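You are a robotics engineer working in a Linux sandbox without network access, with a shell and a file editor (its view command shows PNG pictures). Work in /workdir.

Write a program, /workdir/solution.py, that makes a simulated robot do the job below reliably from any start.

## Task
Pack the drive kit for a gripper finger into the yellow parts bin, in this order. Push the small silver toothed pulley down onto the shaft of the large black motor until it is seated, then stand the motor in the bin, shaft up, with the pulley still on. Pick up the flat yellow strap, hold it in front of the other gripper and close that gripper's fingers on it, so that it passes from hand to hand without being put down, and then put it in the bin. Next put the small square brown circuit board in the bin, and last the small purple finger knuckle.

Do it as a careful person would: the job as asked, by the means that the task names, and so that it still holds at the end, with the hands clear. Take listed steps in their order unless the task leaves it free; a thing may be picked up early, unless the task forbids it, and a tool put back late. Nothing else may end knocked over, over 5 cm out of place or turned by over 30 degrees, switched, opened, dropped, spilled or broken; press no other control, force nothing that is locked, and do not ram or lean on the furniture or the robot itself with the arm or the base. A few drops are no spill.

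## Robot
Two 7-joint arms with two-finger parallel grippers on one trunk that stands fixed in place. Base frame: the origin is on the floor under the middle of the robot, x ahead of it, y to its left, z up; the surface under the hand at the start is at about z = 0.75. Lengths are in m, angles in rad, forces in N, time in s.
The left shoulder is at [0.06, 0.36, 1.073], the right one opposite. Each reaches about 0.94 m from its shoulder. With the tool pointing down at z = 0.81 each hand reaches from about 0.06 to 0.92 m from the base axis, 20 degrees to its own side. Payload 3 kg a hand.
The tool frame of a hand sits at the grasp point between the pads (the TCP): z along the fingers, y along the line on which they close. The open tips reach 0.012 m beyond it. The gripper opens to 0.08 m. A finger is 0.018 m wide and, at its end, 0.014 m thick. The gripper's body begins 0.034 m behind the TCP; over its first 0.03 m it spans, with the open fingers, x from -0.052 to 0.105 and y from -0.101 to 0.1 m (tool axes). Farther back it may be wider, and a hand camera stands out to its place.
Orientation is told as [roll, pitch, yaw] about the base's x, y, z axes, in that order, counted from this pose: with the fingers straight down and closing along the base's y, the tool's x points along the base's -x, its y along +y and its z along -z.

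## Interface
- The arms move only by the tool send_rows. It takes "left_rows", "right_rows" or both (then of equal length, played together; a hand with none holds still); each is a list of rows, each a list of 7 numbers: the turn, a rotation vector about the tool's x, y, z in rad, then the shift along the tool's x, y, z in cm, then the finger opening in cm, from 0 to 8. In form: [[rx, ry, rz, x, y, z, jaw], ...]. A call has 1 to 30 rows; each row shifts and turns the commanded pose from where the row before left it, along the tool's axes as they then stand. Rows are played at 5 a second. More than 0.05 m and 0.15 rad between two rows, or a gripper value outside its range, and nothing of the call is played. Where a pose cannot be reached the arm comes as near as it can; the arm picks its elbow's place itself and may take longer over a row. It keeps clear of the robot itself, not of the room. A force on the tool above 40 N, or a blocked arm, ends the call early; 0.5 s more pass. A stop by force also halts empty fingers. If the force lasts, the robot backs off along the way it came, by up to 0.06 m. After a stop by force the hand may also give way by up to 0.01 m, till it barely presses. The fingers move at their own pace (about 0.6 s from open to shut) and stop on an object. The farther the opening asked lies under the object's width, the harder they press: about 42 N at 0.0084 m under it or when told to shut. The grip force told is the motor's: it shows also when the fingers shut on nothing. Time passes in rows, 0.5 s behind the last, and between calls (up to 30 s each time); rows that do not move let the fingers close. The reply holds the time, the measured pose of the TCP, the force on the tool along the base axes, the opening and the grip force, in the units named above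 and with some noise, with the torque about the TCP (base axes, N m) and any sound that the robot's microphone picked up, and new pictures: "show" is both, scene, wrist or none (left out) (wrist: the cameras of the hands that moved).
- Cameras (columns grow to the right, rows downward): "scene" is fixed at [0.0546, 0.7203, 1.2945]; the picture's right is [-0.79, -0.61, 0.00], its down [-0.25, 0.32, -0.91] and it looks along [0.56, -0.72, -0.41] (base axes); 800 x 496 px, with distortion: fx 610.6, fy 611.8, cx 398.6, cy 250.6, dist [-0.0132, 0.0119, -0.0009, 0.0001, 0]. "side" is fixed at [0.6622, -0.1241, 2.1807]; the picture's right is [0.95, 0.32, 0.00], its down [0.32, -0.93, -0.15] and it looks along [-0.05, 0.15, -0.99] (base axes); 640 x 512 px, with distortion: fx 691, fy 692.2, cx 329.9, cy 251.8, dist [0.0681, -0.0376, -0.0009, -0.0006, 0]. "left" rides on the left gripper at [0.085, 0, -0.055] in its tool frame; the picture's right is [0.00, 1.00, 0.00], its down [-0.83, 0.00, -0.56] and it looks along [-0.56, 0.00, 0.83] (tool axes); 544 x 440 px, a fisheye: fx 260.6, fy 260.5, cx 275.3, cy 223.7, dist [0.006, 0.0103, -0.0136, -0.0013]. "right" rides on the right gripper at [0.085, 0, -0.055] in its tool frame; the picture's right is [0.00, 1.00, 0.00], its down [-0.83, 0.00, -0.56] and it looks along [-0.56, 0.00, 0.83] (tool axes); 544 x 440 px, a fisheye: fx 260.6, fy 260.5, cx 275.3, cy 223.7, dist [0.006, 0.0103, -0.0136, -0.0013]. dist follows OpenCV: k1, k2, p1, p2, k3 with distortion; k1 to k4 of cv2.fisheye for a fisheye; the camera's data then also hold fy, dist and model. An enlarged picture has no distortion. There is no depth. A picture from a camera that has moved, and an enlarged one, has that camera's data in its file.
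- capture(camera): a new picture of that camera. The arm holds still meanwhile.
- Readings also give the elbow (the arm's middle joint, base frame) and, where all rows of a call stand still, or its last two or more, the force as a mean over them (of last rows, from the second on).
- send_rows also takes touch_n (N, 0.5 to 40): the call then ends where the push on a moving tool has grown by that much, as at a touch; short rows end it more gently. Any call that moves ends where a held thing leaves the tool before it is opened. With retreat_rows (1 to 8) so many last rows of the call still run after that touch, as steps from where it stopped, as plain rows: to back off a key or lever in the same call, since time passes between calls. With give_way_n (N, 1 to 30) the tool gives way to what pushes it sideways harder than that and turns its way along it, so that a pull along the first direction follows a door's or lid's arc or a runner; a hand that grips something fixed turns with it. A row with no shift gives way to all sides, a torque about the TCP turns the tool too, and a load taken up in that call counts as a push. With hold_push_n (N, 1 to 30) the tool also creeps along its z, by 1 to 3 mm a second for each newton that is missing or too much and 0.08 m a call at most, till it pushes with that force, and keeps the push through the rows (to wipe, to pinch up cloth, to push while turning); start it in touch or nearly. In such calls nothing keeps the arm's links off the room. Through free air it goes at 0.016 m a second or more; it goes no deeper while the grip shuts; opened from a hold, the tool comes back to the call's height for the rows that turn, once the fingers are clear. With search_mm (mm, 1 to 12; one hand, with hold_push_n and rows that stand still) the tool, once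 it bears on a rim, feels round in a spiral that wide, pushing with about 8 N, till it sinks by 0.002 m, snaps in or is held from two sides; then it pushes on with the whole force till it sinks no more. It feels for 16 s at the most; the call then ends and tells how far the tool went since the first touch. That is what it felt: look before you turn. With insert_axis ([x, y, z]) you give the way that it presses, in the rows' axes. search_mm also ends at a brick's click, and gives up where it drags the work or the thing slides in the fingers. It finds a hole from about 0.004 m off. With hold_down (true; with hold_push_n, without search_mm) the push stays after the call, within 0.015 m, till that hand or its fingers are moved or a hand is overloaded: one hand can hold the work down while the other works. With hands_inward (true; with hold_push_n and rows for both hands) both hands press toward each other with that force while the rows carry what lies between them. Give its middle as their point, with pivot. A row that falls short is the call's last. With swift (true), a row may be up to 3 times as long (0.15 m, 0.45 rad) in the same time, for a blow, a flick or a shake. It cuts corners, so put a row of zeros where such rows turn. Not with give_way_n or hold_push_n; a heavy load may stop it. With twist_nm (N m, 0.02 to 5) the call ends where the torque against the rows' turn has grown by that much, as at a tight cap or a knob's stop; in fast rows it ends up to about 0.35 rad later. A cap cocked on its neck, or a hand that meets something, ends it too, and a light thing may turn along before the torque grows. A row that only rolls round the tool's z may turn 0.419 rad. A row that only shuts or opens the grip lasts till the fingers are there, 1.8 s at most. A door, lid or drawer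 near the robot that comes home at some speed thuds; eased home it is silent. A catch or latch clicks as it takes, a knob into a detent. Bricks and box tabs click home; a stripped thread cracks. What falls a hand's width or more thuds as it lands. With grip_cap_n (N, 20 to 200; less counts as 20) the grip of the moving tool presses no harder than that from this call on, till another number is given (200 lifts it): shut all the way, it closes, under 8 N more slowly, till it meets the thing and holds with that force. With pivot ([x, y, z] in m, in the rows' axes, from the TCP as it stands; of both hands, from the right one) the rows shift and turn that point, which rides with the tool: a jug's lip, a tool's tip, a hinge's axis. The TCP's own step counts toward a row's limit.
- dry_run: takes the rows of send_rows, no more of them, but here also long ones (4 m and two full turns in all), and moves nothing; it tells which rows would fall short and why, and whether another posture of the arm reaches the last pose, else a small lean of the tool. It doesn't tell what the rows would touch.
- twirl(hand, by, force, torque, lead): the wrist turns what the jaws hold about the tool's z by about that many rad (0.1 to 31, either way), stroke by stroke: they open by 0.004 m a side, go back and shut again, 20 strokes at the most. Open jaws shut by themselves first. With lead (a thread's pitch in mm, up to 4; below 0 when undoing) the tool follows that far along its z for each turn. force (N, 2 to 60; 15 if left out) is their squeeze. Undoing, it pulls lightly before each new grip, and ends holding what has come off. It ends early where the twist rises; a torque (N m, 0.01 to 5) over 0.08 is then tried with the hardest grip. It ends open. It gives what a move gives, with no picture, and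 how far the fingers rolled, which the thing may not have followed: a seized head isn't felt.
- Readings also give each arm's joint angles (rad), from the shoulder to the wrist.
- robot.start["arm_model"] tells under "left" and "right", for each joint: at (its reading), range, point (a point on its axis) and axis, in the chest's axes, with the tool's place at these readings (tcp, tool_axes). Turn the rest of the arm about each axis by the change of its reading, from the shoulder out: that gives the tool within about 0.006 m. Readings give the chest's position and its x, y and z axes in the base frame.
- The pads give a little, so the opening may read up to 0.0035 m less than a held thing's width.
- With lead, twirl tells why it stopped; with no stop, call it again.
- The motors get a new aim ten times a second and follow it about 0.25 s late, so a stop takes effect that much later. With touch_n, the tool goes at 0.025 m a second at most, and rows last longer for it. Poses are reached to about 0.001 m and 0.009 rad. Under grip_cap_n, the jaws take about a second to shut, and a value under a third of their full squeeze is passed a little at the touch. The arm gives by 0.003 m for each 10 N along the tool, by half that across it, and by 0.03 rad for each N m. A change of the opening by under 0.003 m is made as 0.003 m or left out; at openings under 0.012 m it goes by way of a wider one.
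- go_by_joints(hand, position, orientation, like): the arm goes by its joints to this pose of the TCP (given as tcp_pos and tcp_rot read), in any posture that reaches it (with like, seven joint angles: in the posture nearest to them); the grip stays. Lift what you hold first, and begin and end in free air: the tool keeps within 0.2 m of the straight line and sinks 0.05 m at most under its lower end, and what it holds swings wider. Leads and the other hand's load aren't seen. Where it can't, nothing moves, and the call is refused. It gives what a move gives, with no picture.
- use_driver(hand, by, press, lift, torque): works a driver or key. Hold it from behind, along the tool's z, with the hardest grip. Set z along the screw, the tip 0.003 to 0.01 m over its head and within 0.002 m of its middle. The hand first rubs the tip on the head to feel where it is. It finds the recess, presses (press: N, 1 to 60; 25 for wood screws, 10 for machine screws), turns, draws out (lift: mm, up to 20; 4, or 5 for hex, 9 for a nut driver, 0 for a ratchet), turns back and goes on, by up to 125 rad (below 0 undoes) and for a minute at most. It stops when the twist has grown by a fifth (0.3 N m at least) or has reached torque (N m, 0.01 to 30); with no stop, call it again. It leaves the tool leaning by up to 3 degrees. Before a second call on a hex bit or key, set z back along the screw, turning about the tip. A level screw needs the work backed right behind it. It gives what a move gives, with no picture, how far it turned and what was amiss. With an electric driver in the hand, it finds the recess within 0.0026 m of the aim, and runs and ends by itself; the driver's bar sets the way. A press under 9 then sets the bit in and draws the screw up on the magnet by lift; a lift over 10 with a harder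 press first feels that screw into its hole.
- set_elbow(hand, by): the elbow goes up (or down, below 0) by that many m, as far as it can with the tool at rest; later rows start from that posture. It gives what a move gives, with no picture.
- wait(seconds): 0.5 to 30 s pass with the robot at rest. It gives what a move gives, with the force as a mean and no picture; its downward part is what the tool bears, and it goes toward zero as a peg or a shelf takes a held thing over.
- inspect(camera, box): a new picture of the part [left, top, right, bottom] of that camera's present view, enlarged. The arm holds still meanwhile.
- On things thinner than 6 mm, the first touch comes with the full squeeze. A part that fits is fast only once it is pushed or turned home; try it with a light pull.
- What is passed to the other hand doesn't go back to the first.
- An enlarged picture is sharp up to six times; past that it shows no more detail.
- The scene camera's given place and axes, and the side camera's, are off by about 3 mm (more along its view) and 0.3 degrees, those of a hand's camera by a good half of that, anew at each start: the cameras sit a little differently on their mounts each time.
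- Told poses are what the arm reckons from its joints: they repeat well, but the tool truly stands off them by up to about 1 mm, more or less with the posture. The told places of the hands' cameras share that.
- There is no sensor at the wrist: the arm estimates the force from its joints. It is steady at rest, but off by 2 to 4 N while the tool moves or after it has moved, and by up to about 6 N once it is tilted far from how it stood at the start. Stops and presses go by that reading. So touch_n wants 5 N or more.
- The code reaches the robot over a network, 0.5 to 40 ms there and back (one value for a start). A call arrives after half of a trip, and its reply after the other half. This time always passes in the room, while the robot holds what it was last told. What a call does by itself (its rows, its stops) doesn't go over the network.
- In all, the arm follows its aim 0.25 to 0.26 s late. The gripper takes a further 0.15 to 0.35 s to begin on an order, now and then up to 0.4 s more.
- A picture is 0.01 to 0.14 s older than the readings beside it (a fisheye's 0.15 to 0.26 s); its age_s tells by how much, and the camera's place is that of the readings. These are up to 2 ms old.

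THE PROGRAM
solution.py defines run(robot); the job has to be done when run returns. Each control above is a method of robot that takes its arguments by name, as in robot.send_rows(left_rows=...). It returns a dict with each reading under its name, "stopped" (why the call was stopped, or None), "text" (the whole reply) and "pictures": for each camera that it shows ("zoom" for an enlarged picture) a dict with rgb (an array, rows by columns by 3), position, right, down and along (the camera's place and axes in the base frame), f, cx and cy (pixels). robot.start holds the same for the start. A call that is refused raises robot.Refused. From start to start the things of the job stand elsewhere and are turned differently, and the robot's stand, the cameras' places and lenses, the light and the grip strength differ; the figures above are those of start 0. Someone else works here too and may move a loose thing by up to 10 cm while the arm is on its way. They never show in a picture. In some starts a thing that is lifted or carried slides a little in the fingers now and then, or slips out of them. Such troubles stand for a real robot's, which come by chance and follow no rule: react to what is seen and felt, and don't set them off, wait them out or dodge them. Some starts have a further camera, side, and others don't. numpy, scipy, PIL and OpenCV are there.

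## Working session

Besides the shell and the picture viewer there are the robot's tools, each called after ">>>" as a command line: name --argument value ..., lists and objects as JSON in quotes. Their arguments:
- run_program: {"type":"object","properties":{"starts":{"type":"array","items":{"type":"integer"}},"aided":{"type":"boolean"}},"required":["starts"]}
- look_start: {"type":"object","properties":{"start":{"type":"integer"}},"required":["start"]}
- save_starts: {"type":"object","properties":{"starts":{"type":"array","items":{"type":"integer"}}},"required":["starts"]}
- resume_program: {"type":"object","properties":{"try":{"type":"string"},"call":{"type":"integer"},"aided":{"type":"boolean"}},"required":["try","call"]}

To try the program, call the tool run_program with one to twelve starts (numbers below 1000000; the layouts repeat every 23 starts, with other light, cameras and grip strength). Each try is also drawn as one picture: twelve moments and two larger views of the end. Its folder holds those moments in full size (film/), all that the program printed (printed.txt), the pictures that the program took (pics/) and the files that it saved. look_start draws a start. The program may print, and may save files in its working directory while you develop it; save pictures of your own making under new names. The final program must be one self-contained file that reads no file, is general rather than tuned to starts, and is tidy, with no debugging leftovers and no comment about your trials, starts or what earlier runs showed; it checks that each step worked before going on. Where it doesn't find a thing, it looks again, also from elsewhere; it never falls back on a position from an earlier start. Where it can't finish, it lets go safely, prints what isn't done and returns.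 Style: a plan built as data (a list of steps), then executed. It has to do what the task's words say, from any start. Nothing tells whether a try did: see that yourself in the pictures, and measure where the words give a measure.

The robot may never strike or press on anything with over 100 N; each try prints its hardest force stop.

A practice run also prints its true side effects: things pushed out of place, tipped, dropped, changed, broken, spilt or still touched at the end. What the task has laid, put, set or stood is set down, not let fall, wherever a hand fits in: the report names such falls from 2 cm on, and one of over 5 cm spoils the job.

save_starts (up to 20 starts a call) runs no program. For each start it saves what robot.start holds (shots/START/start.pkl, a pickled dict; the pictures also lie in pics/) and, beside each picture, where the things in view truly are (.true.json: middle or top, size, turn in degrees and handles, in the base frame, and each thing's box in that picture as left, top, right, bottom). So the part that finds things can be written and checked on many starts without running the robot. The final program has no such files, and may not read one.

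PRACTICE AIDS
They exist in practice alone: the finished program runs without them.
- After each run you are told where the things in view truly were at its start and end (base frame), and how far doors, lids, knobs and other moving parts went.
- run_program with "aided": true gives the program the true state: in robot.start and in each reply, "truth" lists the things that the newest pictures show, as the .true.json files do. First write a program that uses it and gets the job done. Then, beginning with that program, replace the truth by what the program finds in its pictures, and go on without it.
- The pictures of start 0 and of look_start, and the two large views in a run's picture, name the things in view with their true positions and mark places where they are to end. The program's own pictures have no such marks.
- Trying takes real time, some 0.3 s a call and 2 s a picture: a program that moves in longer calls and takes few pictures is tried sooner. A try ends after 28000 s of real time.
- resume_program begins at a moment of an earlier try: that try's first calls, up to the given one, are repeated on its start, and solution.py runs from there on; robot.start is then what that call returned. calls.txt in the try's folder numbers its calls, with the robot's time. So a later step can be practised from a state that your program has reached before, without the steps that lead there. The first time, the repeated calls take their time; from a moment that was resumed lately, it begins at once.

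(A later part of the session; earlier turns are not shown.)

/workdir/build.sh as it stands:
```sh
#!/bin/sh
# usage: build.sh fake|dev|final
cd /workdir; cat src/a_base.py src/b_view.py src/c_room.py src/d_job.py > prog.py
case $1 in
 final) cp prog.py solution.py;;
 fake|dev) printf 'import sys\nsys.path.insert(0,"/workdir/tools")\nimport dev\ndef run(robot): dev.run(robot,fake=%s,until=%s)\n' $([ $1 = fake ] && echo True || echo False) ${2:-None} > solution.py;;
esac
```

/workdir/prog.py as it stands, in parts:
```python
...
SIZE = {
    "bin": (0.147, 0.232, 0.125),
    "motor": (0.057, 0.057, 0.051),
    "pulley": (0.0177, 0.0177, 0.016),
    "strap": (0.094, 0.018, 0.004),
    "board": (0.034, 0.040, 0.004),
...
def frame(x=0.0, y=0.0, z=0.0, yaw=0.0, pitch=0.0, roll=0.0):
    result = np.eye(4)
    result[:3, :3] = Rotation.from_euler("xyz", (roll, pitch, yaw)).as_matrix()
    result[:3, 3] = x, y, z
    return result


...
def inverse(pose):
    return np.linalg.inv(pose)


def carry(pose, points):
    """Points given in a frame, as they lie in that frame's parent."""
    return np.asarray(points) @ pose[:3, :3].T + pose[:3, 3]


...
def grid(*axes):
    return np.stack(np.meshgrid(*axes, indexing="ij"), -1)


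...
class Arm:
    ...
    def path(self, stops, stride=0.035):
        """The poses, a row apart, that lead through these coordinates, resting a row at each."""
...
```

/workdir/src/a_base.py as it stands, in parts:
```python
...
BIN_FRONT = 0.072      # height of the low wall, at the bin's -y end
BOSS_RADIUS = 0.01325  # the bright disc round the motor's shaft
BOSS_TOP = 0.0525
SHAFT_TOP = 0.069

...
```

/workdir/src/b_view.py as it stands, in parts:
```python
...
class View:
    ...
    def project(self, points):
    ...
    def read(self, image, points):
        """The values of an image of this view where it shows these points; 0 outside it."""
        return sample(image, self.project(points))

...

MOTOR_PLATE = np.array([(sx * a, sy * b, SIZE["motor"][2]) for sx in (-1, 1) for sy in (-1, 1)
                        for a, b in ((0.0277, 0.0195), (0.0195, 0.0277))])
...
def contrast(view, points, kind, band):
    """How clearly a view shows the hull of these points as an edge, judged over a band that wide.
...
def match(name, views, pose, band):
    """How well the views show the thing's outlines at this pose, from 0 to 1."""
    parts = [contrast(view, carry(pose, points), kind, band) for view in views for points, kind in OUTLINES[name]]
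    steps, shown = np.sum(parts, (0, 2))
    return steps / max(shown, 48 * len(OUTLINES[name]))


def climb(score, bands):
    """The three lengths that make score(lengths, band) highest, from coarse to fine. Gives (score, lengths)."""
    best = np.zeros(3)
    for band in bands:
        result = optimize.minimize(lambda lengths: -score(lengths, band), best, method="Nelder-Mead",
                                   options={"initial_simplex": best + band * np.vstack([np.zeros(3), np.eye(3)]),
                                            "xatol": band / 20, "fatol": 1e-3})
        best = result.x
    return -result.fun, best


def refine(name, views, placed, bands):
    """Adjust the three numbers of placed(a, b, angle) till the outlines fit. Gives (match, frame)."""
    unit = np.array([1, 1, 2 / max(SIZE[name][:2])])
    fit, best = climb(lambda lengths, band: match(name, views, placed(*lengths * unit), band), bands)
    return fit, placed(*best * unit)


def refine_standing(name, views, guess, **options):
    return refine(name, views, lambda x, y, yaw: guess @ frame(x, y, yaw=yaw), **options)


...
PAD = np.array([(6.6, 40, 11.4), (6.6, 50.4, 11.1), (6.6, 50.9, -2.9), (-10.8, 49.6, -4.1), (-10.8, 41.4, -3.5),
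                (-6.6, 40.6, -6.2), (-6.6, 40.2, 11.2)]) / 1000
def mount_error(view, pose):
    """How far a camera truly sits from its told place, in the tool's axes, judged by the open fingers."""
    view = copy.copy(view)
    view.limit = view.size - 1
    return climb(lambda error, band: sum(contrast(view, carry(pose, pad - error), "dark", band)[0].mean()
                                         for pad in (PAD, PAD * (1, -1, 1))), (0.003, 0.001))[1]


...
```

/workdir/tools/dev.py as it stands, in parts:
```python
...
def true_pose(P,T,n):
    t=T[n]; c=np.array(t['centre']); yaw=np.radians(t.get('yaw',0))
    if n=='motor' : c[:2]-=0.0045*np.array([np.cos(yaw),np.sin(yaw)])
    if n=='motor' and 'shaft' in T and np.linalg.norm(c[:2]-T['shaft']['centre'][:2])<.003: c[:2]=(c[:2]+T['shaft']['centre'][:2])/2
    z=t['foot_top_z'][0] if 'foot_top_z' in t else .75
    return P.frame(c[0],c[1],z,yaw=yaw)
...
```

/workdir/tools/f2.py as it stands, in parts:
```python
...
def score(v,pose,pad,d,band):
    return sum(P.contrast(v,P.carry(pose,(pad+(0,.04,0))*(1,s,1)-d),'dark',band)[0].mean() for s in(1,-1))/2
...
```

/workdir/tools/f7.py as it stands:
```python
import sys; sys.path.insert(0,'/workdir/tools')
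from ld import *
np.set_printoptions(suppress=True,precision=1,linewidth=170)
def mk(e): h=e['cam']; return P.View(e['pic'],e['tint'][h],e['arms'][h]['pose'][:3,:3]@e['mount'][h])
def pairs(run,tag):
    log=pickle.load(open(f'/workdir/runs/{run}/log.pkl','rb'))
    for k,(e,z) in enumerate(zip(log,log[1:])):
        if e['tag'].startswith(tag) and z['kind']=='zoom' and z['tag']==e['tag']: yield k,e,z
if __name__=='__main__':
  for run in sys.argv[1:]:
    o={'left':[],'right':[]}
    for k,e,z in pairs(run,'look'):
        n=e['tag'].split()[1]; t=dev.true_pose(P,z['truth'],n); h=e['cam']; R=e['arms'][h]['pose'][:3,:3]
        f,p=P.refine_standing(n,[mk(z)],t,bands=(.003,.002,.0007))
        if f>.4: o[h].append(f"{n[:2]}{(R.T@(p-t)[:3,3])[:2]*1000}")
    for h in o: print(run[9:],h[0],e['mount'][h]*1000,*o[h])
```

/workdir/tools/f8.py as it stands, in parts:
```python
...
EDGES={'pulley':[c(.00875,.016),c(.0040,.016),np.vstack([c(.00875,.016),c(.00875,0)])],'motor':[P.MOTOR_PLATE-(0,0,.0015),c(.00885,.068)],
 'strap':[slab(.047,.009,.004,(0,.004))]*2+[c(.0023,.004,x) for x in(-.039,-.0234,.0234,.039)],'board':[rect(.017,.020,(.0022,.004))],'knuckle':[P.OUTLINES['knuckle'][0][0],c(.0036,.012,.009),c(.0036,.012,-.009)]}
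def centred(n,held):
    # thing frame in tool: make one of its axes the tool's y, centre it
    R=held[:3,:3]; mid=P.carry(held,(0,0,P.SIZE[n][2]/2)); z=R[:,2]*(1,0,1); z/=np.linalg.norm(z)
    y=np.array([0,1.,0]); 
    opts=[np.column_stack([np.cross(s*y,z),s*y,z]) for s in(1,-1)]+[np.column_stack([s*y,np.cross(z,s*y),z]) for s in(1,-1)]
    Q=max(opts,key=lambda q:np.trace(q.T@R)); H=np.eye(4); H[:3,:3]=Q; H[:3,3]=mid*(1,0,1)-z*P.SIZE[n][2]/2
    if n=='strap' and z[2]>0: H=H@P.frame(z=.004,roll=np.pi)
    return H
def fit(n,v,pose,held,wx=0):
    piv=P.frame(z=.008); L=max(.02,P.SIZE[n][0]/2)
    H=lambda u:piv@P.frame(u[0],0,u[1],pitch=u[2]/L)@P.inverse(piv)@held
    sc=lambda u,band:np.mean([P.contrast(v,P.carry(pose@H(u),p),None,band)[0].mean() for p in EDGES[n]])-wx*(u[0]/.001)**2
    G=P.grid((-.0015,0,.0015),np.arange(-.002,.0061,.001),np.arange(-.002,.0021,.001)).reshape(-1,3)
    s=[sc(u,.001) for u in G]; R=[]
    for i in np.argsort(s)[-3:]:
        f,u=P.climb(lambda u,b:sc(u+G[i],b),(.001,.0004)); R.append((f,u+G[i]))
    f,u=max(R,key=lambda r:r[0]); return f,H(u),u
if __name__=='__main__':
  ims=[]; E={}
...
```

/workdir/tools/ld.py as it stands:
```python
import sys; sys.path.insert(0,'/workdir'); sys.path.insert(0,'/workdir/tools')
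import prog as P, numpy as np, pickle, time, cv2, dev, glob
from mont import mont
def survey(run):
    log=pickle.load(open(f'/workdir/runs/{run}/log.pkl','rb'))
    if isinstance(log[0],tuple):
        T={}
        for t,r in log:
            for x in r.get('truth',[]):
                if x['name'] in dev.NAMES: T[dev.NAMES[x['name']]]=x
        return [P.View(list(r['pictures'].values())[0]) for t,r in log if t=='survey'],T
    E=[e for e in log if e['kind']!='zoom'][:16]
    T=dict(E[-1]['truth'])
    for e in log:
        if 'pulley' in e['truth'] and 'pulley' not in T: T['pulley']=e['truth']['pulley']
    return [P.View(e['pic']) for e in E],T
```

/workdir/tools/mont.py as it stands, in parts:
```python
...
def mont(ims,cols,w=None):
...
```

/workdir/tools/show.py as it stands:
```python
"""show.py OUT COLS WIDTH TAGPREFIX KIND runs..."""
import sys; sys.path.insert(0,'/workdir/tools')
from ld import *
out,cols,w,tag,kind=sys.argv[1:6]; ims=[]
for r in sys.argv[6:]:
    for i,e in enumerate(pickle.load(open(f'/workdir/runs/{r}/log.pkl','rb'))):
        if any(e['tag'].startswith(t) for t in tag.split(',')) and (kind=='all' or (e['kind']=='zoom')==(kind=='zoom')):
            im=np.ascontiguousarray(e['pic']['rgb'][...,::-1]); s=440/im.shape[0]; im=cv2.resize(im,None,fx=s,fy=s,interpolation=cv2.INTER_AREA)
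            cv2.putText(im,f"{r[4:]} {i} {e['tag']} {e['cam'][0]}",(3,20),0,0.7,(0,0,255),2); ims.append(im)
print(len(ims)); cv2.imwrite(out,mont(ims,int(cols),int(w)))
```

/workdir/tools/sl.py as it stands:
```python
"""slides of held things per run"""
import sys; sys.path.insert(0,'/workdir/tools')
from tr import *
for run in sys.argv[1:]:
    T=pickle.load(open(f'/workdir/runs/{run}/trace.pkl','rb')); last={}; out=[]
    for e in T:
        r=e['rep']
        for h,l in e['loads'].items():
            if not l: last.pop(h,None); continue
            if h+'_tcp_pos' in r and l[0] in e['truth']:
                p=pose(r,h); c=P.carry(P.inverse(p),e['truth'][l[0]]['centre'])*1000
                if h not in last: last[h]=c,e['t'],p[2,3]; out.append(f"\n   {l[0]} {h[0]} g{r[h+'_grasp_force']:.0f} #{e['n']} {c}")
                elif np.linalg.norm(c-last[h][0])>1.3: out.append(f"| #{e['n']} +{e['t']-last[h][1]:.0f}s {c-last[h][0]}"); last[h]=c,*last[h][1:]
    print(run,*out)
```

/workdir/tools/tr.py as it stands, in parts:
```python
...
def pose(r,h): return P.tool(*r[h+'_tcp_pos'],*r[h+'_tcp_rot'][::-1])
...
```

View /workdir/v/a.png

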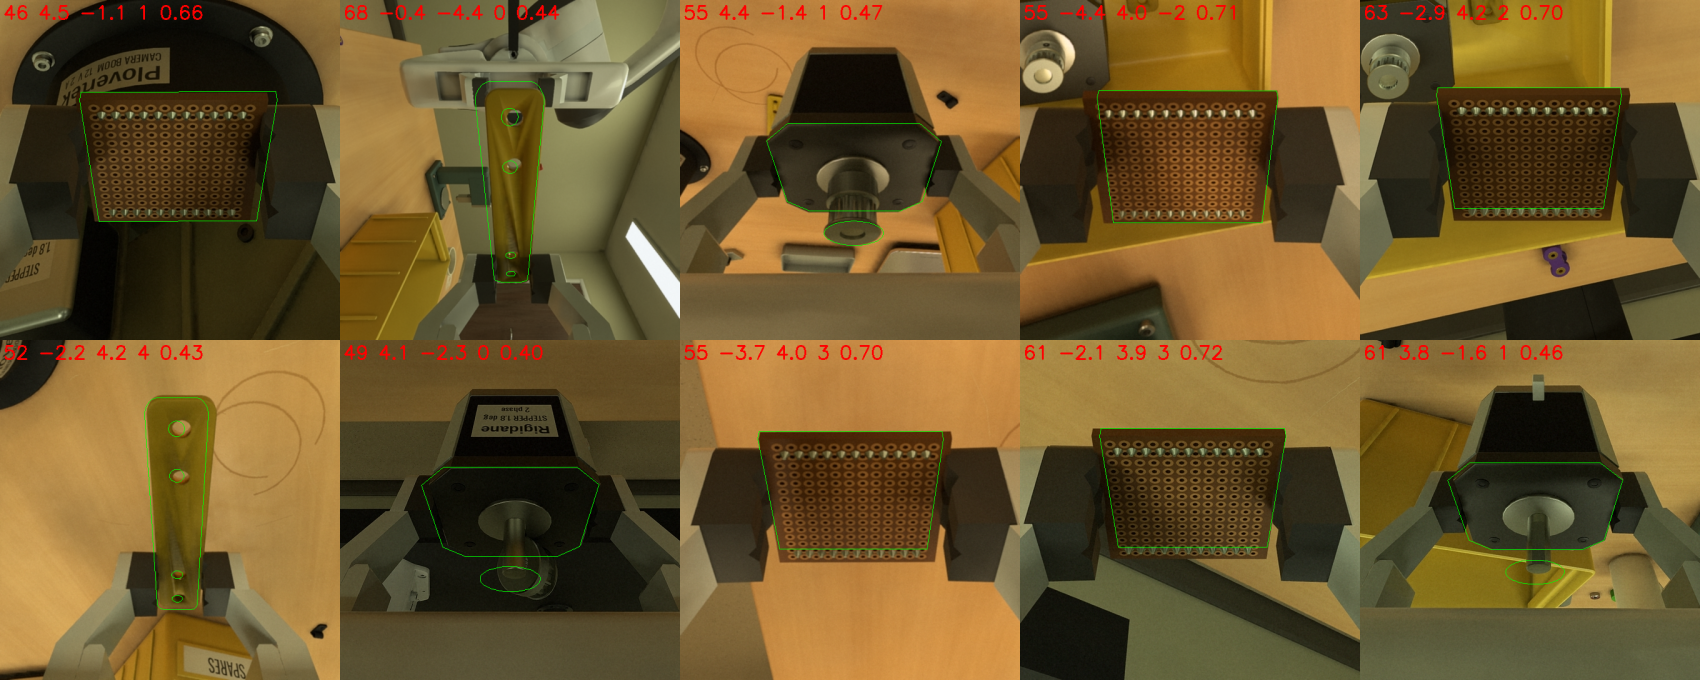

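```bash
cd /workdir && python - <<'EOF'
import re
s=open('src/b_view.py').read()
old=s[s.index('def climb('):s.index('def refine(')]
new='''def climb(score, start, bands):
    """The lengths near start that make score(lengths, band) highest, from coarse to fine. Gives (score, lengths)."""
    best = np.array(start, float)
    for band in bands:
        result = optimize.minimize(lambda lengths: -score(lengths, band), best, method="Nelder-Mead",
                                   options={"initial_simplex": best + band * np.eye(len(best) + 1, len(best), -1),
                                            "xatol": band / 20, "fatol": 1e-3})
        best = result.x
    return -result.fun, best


'''
s=s.replace(old,new)
s=s.replace("placed(*lengths * unit), band), bands)","placed(*lengths * unit), band), (0, 0, 0), bands)")
s=s.replace("for pad in (PAD, PAD * (1, -1, 1))), (0.003, 0.001))[1]","for pad in (PAD, PAD * (1, -1, 1))), (0, 0, 0), (0.003, 0.001))[1]")
open('src/b_view.py','w').write(s)
s=open('tools/f8.py').read()
old=s[s.index('def fit('):s.index("if __name__")]
new='''def fit(n,v,pose,held,wx=0):
    piv=P.frame(z=.008); L=max(.02,P.SIZE[n][0]/2)
    H=lambda u:piv@P.frame(u[0],u[3],u[1],pitch=u[2]/L,yaw=u[4]/L)@P.inverse(piv)@held
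    sc=lambda u,band:np.mean([P.contrast(v,P.carry(pose@H(u),p),None,band)[0].mean() for p in EDGES[n]])-wx*((u[0]/.001)**2+(u[3]/.001)**2+(u[4]/.001)**2)
    G=P.grid((-.002,0,.002),np.arange(-.003,.0061,.0015),np.arange(-.003,.0031,.0015),[0],[0]).reshape(-1,5)
    s=[sc(u,.0016) for u in G]; R=[]
    for i in np.argsort(s)[-3:]: R.append(P.climb(sc,G[i],(.0016,.0008,.0004)))
    f,u=max(R,key=lambda r:r[0]); return f,H(u),u
'''
open('tools/f8.py','w').write(s.replace(old,new))
EOF
./build.sh fake; RUNS=$(cd runs; ls -d 013_*); time python tools/f8.py pulley,strap,board,knuckle,motor $RUNS
```

```text
pulley 16 mean [-0.7  0.1  0.4  0.7  0.8] sd [0.8 0.8 0.4 0.3 0. ] max [2.4 1.9 1.  1.4 0.9] minfit 0.77
motor 19 mean [ 2.3  0.3 -0.4  1.4  0.6] sd [1.5 0.8 1.  1.7 0.2] max [5.6 1.7 2.3 4.6 0.8] minfit 0.35
strap 24 mean [-1.   0.4  1.1  0.3  0.8] sd [0.9 1.  0.8 0.5 0. ] max [2.8 2.3 2.9 2.1 0.8] minfit 0.70
board 18 mean [-0.6 -0.1  0.6  0.3  0.8] sd [1.2 1.  0.6 1.1 0. ] max [3.4 2.1 2.1 4.4 0.9] minfit 0.74
knuckle 14 mean [-1.4 -0.2  0.7  0.3  0.9] sd [0.7 0.9 0.4 0.4 0. ] max [2.6 1.6 1.4 1.  1. ] minfit 0.93
real	1m13.082s
user	1m12.970s
sys	0m0.275s
```

View /workdir/v/a.png

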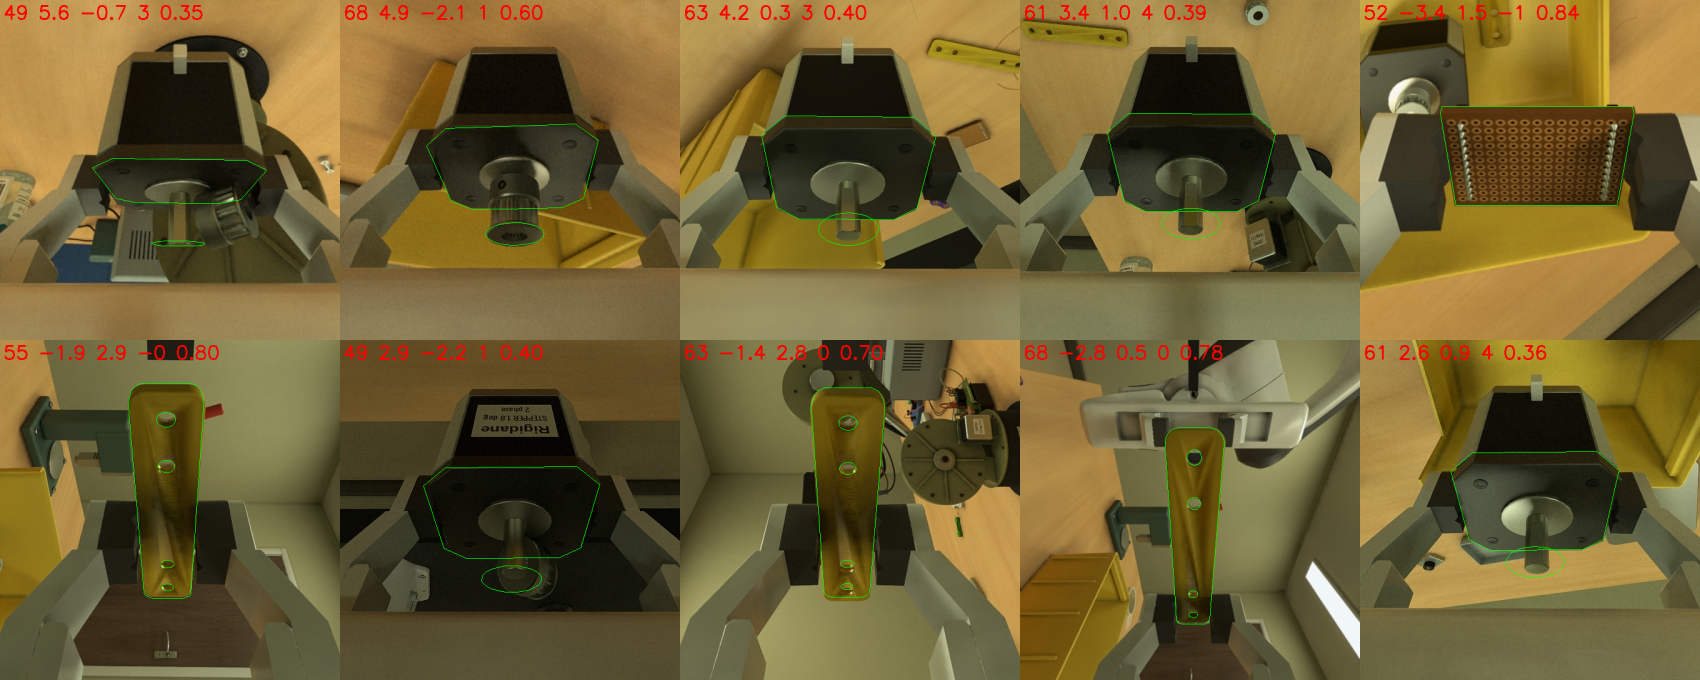

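```bash
cd /workdir && cat > tools/f10.py <<'EOF'
import sys; sys.path.insert(0,'/workdir/tools')
from f7 import *
c=P.circle
ims=[]; A=[]
for run in sys.argv[1:]:
    for k,e,z in pairs(run,'look motor'):
        if not e['arms'][e['cam']]['load']: continue
        v=mk(z); t=dev.true_pose(P,z['truth'],'motor'); R=e['arms'][e['cam']]['pose'][:3,:3]
        f,p=P.refine_standing('motor',[v],t,bands=(.003,.002,.0007)); o=[]
        im=z['pic']['rgb'][...,::-1].copy()
        for r,h in((.004,.069),(.01325,.0515)):
            G=P.grid(np.arange(-.003,.0031,.001),np.arange(-.003,.0031,.001),[0]).reshape(-1,3)
            sc=lambda u,b:P.contrast(v,P.carry(p,c(r+u[2]*.5,h)+(u[0],u[1],0)),None,b)[0].mean()
            f,u=P.climb(sc,max(G,key=lambda u:sc(u,.001)),(.001,.0004))
            d=R.T@(P.carry(p,(u[0],u[1],0))-t[:3,3]); o+=[*d[:2]*1000,(r+u[2]*.5)*1000,f*10]
            cv2.polylines(im,[cv2.convexHull(v.project(P.carry(p,c(r+u[2]*.5,h)+(u[0],u[1],0))).astype(np.int32))],True,(0,255,0),1)
        o+=[*(R.T@(p-t)[:3,3])[:2]*1000]; d=v.position-p[:3,3]; o+=[(R.T@d)[0]/(d[2]-.05)*10]
        print(run[9:],np.array(o)); A.append(o); ims.append(im)
print(np.mean(A,0)); cv2.imwrite('v/a.png',mont(ims[:8],4,1800))
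EOF
python tools/f10.py $(cd runs; ls -d 013_*)
```

```text
46 [ 0.1 -1.6  3.9  7.8 -0.8 -1.6 13.5  8.  -0.1 -1.6  7. ]
49 [ 1.1  0.9  3.8  7.9  0.4  0.9 13.6  7.9  1.   1.   7.2]
52 [ 2.8  0.3  3.7  7.5  2.   0.2 13.4  7.8  2.7  0.1  7.1]
54 [ 1.4  0.3  3.7  8.6  0.6  0.3 13.4  8.1  1.2  0.2  7.1]
55 [ 1.2  1.   3.8  8.8  0.3  1.  13.4  8.3  1.   1.   7.1]
61 [ 3.2 -0.1  3.7  8.9  2.4 -0.1 13.4  8.1  3.  -0.1  7.2]
63 [ 1.7  0.1  3.7  9.   0.8  0.  13.4  8.2  1.5  0.1  7.2]
68 [-0.2  0.7  3.9  9.  -1.1  0.7 13.5  8.2 -0.3  0.6  7.2]
[ 1.4  0.2  3.8  8.5  0.6  0.2 13.5  8.1  1.3  0.2  7.1]
```

View /workdir/v/a.png

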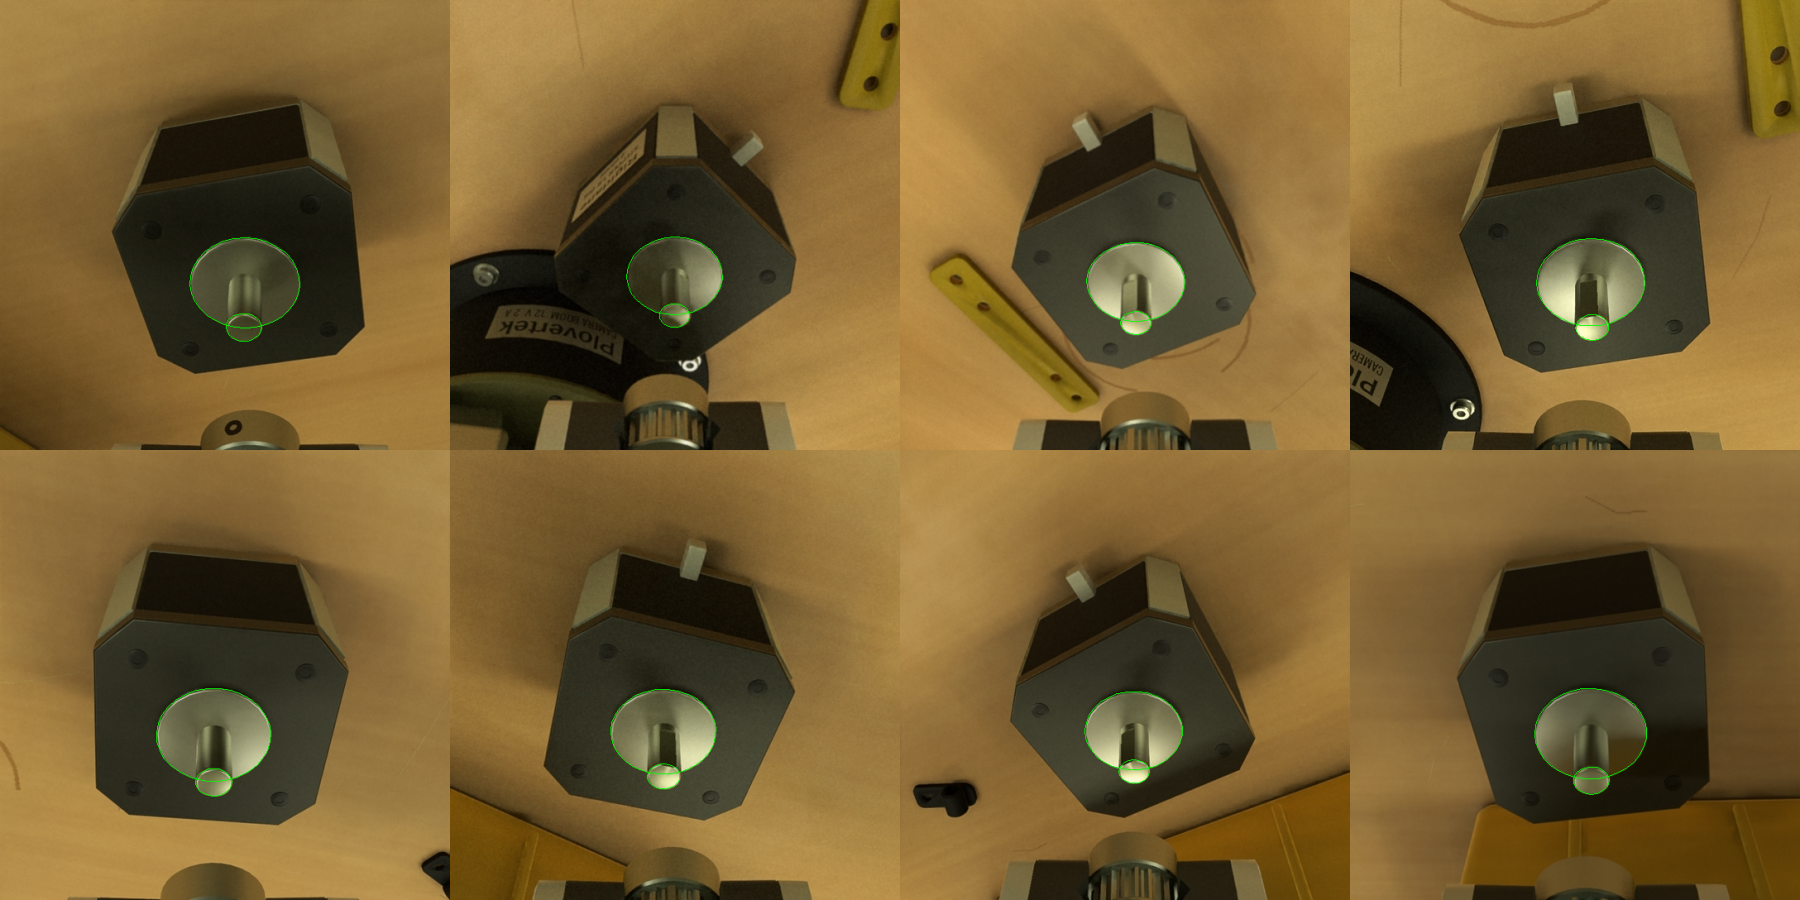

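```bash
cd /workdir && python tools/f7.py $(cd runs; ls -d 013_*); python - <<'EOF'
import sys; sys.path.insert(0,'/workdir/tools')
from f7 import *
for k,e,z in pairs('013_start52','check pulley'): print({n:z['truth'][n] for n in('motor','shaft','pulley')})
for k,e,z in pairs('013_start52','look motor'): print({n:z['truth'][n] for n in('motor','shaft')})
EOF
```

```text
46 l [ 1.1  0.7 -1.3] mo[ 1.1 -0.2] bo[-0.3 -0.9] kn[-1.  -0.9]
46 r [ 1.  -0.2  1.6] pu[-2.  -1.4] pu[-1.8 -1.2] mo[-0.1 -1.6] st[1.1 1.8] bo[ 2.1 -1.4]
49 l [-0.9  0.3  1.4] mo[0.9 2. ] kn[-0.2 -0.6]
49 r [ 2.3  0.7 -2.5] pu[-0.7  0.2] mo[1. 1.] mo[1.9 1.1] st[ 1.1 -0.4] bo[-0.3 -0.9]
52 l [ 2.6 -0.3 -4. ] mo[ 0.7 -1. ] kn[-0.8  0.4]
52 r [ 0.1 -0.5  0.5] pu[ 0.7 -0.2] mo[2.7 0.1] st[-0.4  0.8] bo[-1.3  1.3] bo[-1.5  1.1]
54 l [ 1.3 -0.2 -3.1] kn[ 1.1 -0.3]
54 r [ 1.9  0.2 -1.9] pu[0.  0.5] mo[1.2 0.2] mo[1.4 0.5] st[-0.7  0. ] bo[-1.   0.7]
55 l [-0.6  1.5  2.6] mo[ 1.4 -1.6] bo[-0.4  0.2] kn[-0.7  0.6]
55 r [0.9 0.8 2.2] pu[-0.3  0.9] mo[1. 1.] st[-0.   1.4] bo[-0.1 -0.1]
61 l [-0.4  0.6  1.9] mo[ 2.7 -0.1] mo[1.4 0.9] st[-0.4 -0.9] bo[-0.3 -0.8] kn[-0.7  0.9]
61 r [-0.  -1.7  1.8] mo[0.9 0.8] pu[0.7 0.7] mo[ 3.  -0.1]
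63 l [-0.1 -0.4  0.4] pu[-0.2  0.8] mo[1.5 0.1] mo[ 1.1 -0.8] st[ 0.1 -0.7] bo[0.2 0.8] kn[-0.1 -0.5]
63 r [ 2.7 -0.6 -3.4] mo[ 2.7 -0.4]
68 l [-1.7  0.9  3.8] mo[ 2.7 -0.2] mo[ 2.5 -0.1] bo[-0.5  1.6]
68 r [ 1.3  0.5 -0.9] pu[-0.6 -0.6] mo[-0.3  0.6] st[-0.2 -1. ]
{'motor': {'name': 'large stepper motor', 'centre': [0.567, -0.267, 0.775], 'size': [0.066, 0.057, 0.051], 'yaw': -107.0, 'tilt': 0, 'foot_top_z': [0.75, 0.801]}, 'shaft': {'name': 'large stepper motor shaft', 'centre': [0.568, -0.263, 0.809], 'moves': 'turns', 'axis': [0.0, 0.0, 1.0], 'pivot': [0.568, -0.263, 0.801], 'now': -0.0, 'shut_open': [0.0, 360.0]}, 'pulley': {'name': 'toothed pulley', 'centre': [0.568, -0.263, 0.81], 'size': [0.018, 0.017, 0.016], 'yaw': 96.0, 'tilt': 0, 'foot_top_z': [0.802, 0.818]}}
{'motor': {'name': 'large stepper motor', 'centre': [0.568, -0.266, 0.775], 'size': [0.066, 0.057, 0.051], 'yaw': -107.0, 'tilt': 0, 'foot_top_z': [0.75, 0.801]}, 'shaft': {'name': 'large stepper motor shaft', 'centre': [0.569, -0.262, 0.809], 'moves': 'turns', 'axis': [0.0, 0.0, 1.0], 'pivot': [0.569, -0.262, 0.801], 'now': 0.0, 'shut_open': [0.0, 360.0]}}
{'motor': {'name': 'large stepper motor', 'centre': [0.567, -0.267, 0.775], 'size': [0.066, 0.057, 0.051], 'yaw': -107.0, 'tilt': 0, 'foot_top_z': [0.75, 0.801]}, 'shaft': {'name': 'large stepper motor shaft', 'centre': [0.568, -0.263, 0.809], 'moves': 'turns', 'axis': [0.0, 0.0, 1.0], 'pivot': [0.568, -0.263, 0.801], 'now': -0.0, 'shut_open': [0.0, 360.0]}}
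```

```bash
cd /workdir && python - <<'EOF'
s=open('src/a_base.py').read()
s=s.replace('''BOSS_RADIUS = 0.01325  # the bright disc round the motor's shaft
BOSS_TOP = 0.0525
SHAFT_TOP = 0.069''','''PLATE_TOP = 0.0492     # the motor's grey face
BOSS_RADIUS = 0.0134   # the bright disc round the motor's shaft
BOSS_TOP = 0.0507
SEAT = 0.052           # height of the pulley's foot when it is home
SHAFT_TOP = 0.0672''')
open('src/a_base.py','w').write(s)
s=open('src/b_view.py').read()
s=s.replace('sy * b, SIZE["motor"][2])','sy * b, PLATE_TOP)')
open('src/b_view.py','w').write(s)
EOF
./build.sh fake; cat > tools/f11.py <<'EOF'
import sys; sys.path.insert(0,'/workdir/tools')
from f8 import *
A=[]
for run in sys.argv[1:]:
    M=[(k,e,z) for k,e,z in pairs(run,'look motor') if e['arms'][e['cam']]['load']][-1]
    Pk=[(k,e,z) for k,e,z in pairs(run,'load pulley') if k>M[0]][0]
    k,e,z=M; v=mk(z); t=dev.true_pose(P,z['truth'],'motor'); t[:2,3]=z['truth']['shaft']['centre'][:2]; pose=e['arms'][e['cam']]['pose']; R=pose[:3,:3]
    f,p=P.refine_standing('motor',[v],t,bands=(.003,.002,.0007)); m1=R.T@(p-t)[:3,3]
    f,u=P.climb(lambda u,b:P.match('motor',[v],p@P.frame(*u[:3],yaw=u[3]/.03),b),(0,0,0,0),(.0007,.0004)); m2=R.T@(p@P.frame(*u[:3])-t)[:3,3]
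    k,e,z=Pk; held=centred('pulley',e['arms'][e['cam']]['load'][1]); tr=P.carry(P.inverse(pose),z['truth']['pulley']['centre']); mid=(0,0,.008)
    f,H,u=fit('pulley',mk(z),pose,held,.002); p0=P.carry(held,mid)-tr; p2=P.carry(H,mid)-tr; p1=p2+(p2[2]-p0[2])*np.array([1.6,0,-1])
    o=np.r_[(m1-p0)[:2],(m1-p1)[:2],(m1-p2)[:2],(m2-p2),p0[2],m2[2]]*1000; A.append(o); print(run[9:],o)
print(np.mean(A,0),'\n',np.std(A,0))
EOF
python tools/f11.py $(cd runs; ls -d 013_*); python tools/show.py v/b.png 6 1800 "check strap,check board,check knuckle" zoom $(cd runs; ls -d 013_*); python tools/sl.py $(cd runs; ls -d 013_*) | cut -c1-170
```

```text
46 [ 0.1 -1.   0.2 -0.1  0.6 -0.1  1.2 -0.1 -1.2  0.1 -0.8]
49 [-0.1  1.2  0.5  0.1  0.2  0.1  1.   0.  -1.1 -0.1 -1.3]
52 [ 1.3  0.5  0.8  0.   1.3  0.   1.9  0.  -1.6  0.3 -1. ]
54 [-0.2 -0.   0.9  0.1  1.4  0.1  2.   0.1 -1.3 -0.  -1. ]
55 [-0.   1.5  0.2  0.1  0.4  0.1  1.1  0.2 -1.6  0.3 -1.1]
61 [ 1.3  0.5  0.4  0.4  1.4  0.4  1.8  0.4 -1.8  0.4 -0.8]
63 [ 1.  -0.5  1.  -0.4  1.7 -0.4  2.2 -0.3 -1.7  0.4 -0.9]
68 [-0.6  0.2  1.1  0.2  0.7  0.2  1.7  0.3 -1.1 -0.3 -1.7]
[ 0.3  0.3  0.6  0.1  1.   0.1  1.6  0.1 -1.4  0.1 -1.1] 
 [0.7 0.8 0.3 0.2 0.5 0.2 0.4 0.2 0.3 0.2 0.3]
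22
013_start46 
   pulley r g20 #52 [  4.    1.  109.3] 
   pulley r g29 #105 [1.8 0.  8.3] | #109 +3s [-0.7  0.7  0.9] 
   motor l g29 #136 [-11.5  -0.6  21. ] 
   strap r g30 #165 [-19.   -1.3  10.4] | #169 +6s [0.2 0.4 1.5] 
   strap l g29 #181 [-35.1  -0.4   4.5] 
   board r g29 #213 [-9.2  0.6 10.2] | #217 +4s [-0.  -1.5 -0.3] 
   board l g29 #233 [-6.6 -0.5 10.7] | #237 +9s [-1.7  1.2  1.9] 
   knuckle l g29 #263 [ 4.   0.6 10.6]
013_start49 
   pulley r g31 #53 [-0.  -0.5  9.2] 
   motor r g31 #82 [ 9.6 -0.4 22.2] 
   motor l g31 #102 [-1.5  4.2 21.2] | #106 +8s [0.1 0.4 4.3] 
   strap r g31 #133 [-0.2 -0.4 10.1] 
   strap l g31 #150 [-36.9   0.2   6.5] | #154 +17s [-0.4 -0.6  3.2] | #164 +31s [-0.1  1.1 -0.9] 
   board r g31 #182 [-7.  -0.4 10.8] | #187 +7s [-0.3  1.1 -0.6] 
   knuckle l g31 #213 [ 2.4  0.8 10.9] | #226 +23s [ 1.1 -1.   0.1]
013_start52 
   pulley r g28 #53 [-0.5  0.4  8.7] 
   motor l g28 #84 [-6.1  4.1 22.5] | #88 +8s [-1.3  0.5  0.4] 
   strap r g28 #114 [19.9  0.3 10. ] 
   strap l g28 #130 [-35.6   0.2   6.1] | #133 +9s [ 0.3 -0.3  3.9] 
   board r g0 #161 [ -6.    2.8 109.6] | #162 +5s [ 25.1  55.1 123.4] 
   board r g28 #214 [-6.5  0.4  9.8] | #227 +20s [-0.5 -0.3  4.1] 
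   knuckle l g28 #244 [ 0.8 -0.4  9. ] | #257 +26s [-0.1  0.4  1.7]
013_start54 
   pulley r g30 #53 [-0.2 -0.4  9.4] | #66 +10s [-1.2 -0.3  0.8] | #67 +15s [ 1.5  0.6 -2.2] 
   motor r g30 #82 [-8.   4.4 23.2] 
   strap r g30 #111 [ 0.6 -0.8  9.7] | #115 +5s [0.1 1.7 0.8] 
   strap l g30 #127 [-35.2   0.3   6.5] 
   board r g30 #156 [ 2.3 -0.2 10.6] | #169 +18s [-1.3 -0.4 -0.6] 
   knuckle l g30 #188 [-0.4  0.5  9.3]
013_start55 
   pulley r g39 #53 [0.1 1.  8.9] 
   motor l g39 #83 [-5.8  0.9 21.1] | #87 +6s [ 1.5 -1.5  0.6] 
   strap r g40 #114 [0.3 0.5 9.7] | #118 +5s [ 0.5 -0.5  1.4] 
   strap l g40 #130 [-35.5  -0.4   4.7] | #134 +14s [-1.   1.   0.4] 
   board r g39 #160 [-7.1  0.7  9.8] 
   board l g39 #180 [-6.1  0.9 10.3] | #184 +8s [-1.8 -0.4  0. ] 
   knuckle l g39 #210 [0.2 0.1 9.7]
013_start61 
   motor l g31 #58 [ 2.2  0.2 22.1] 
   pulley r g31 #78 [-0.5  0.3  9.6] 
   motor l g30 #108 [ 2.6  0.3 21. ] 
   strap l g31 #137 [ 0.5 -0.4 10.4] 
   strap r g31 #154 [-35.7  -0.2   5.7] 
   board l g31 #185 [-7.4  0.  10.1] | #189 +6s [1.3 0.3 0.1] 
   knuckle l g31 #215 [1.  0.3 9.3]
013_start63 
   motor r g32 #52 [ 2.3 -0.1 21.2] 
   pulley l g33 #74 [0.7 0.5 7.8] | #78 +7s [-0.3 -1.   1. ] 
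   motor l g33 #103 [ 3.7  0.  22. ] 
   strap l g33 #131 [ 0.6 -0.1 10.2] 
   strap r g34 #147 [-37.    0.3   4.8] | #150 +9s [ 0.4 -1.   2.2] 
   board l g33 #177 [-7.6 -0.3 10. ] 
   knuckle l g33 #207 [-0.2 -0.2  9.6] | #220 +24s [-0.1  1.   0.9]
013_start68 
   pulley r g34 #52 [0.5 0.7 8.3] | #56 +5s [-0.3 -1.2  0.6] 
   motor l g27 #83 [ -5.6   5.  108.8] 
   motor l g34 #135 [-7.8  0.7 21.4] | #139 +4s [-0.5 -1.4  0.5] 
   strap r g34 #166 [33.6  0.4 10.7] | #170 +7s [ 0.9 -1.  -0.9] 
   strap l g34 #182 [-34.5  -0.7   5.9] | #186 +16s [-1.   1.   1.6] 
   board l g34 #212 [-7.3  0.9 10.2] | #216 +5s [-0.1 -0.9  1.9] | #223 +15s [-16.5  -4.4  60.6] | #224 +17s [-25.2 -20.3 114.8]
```

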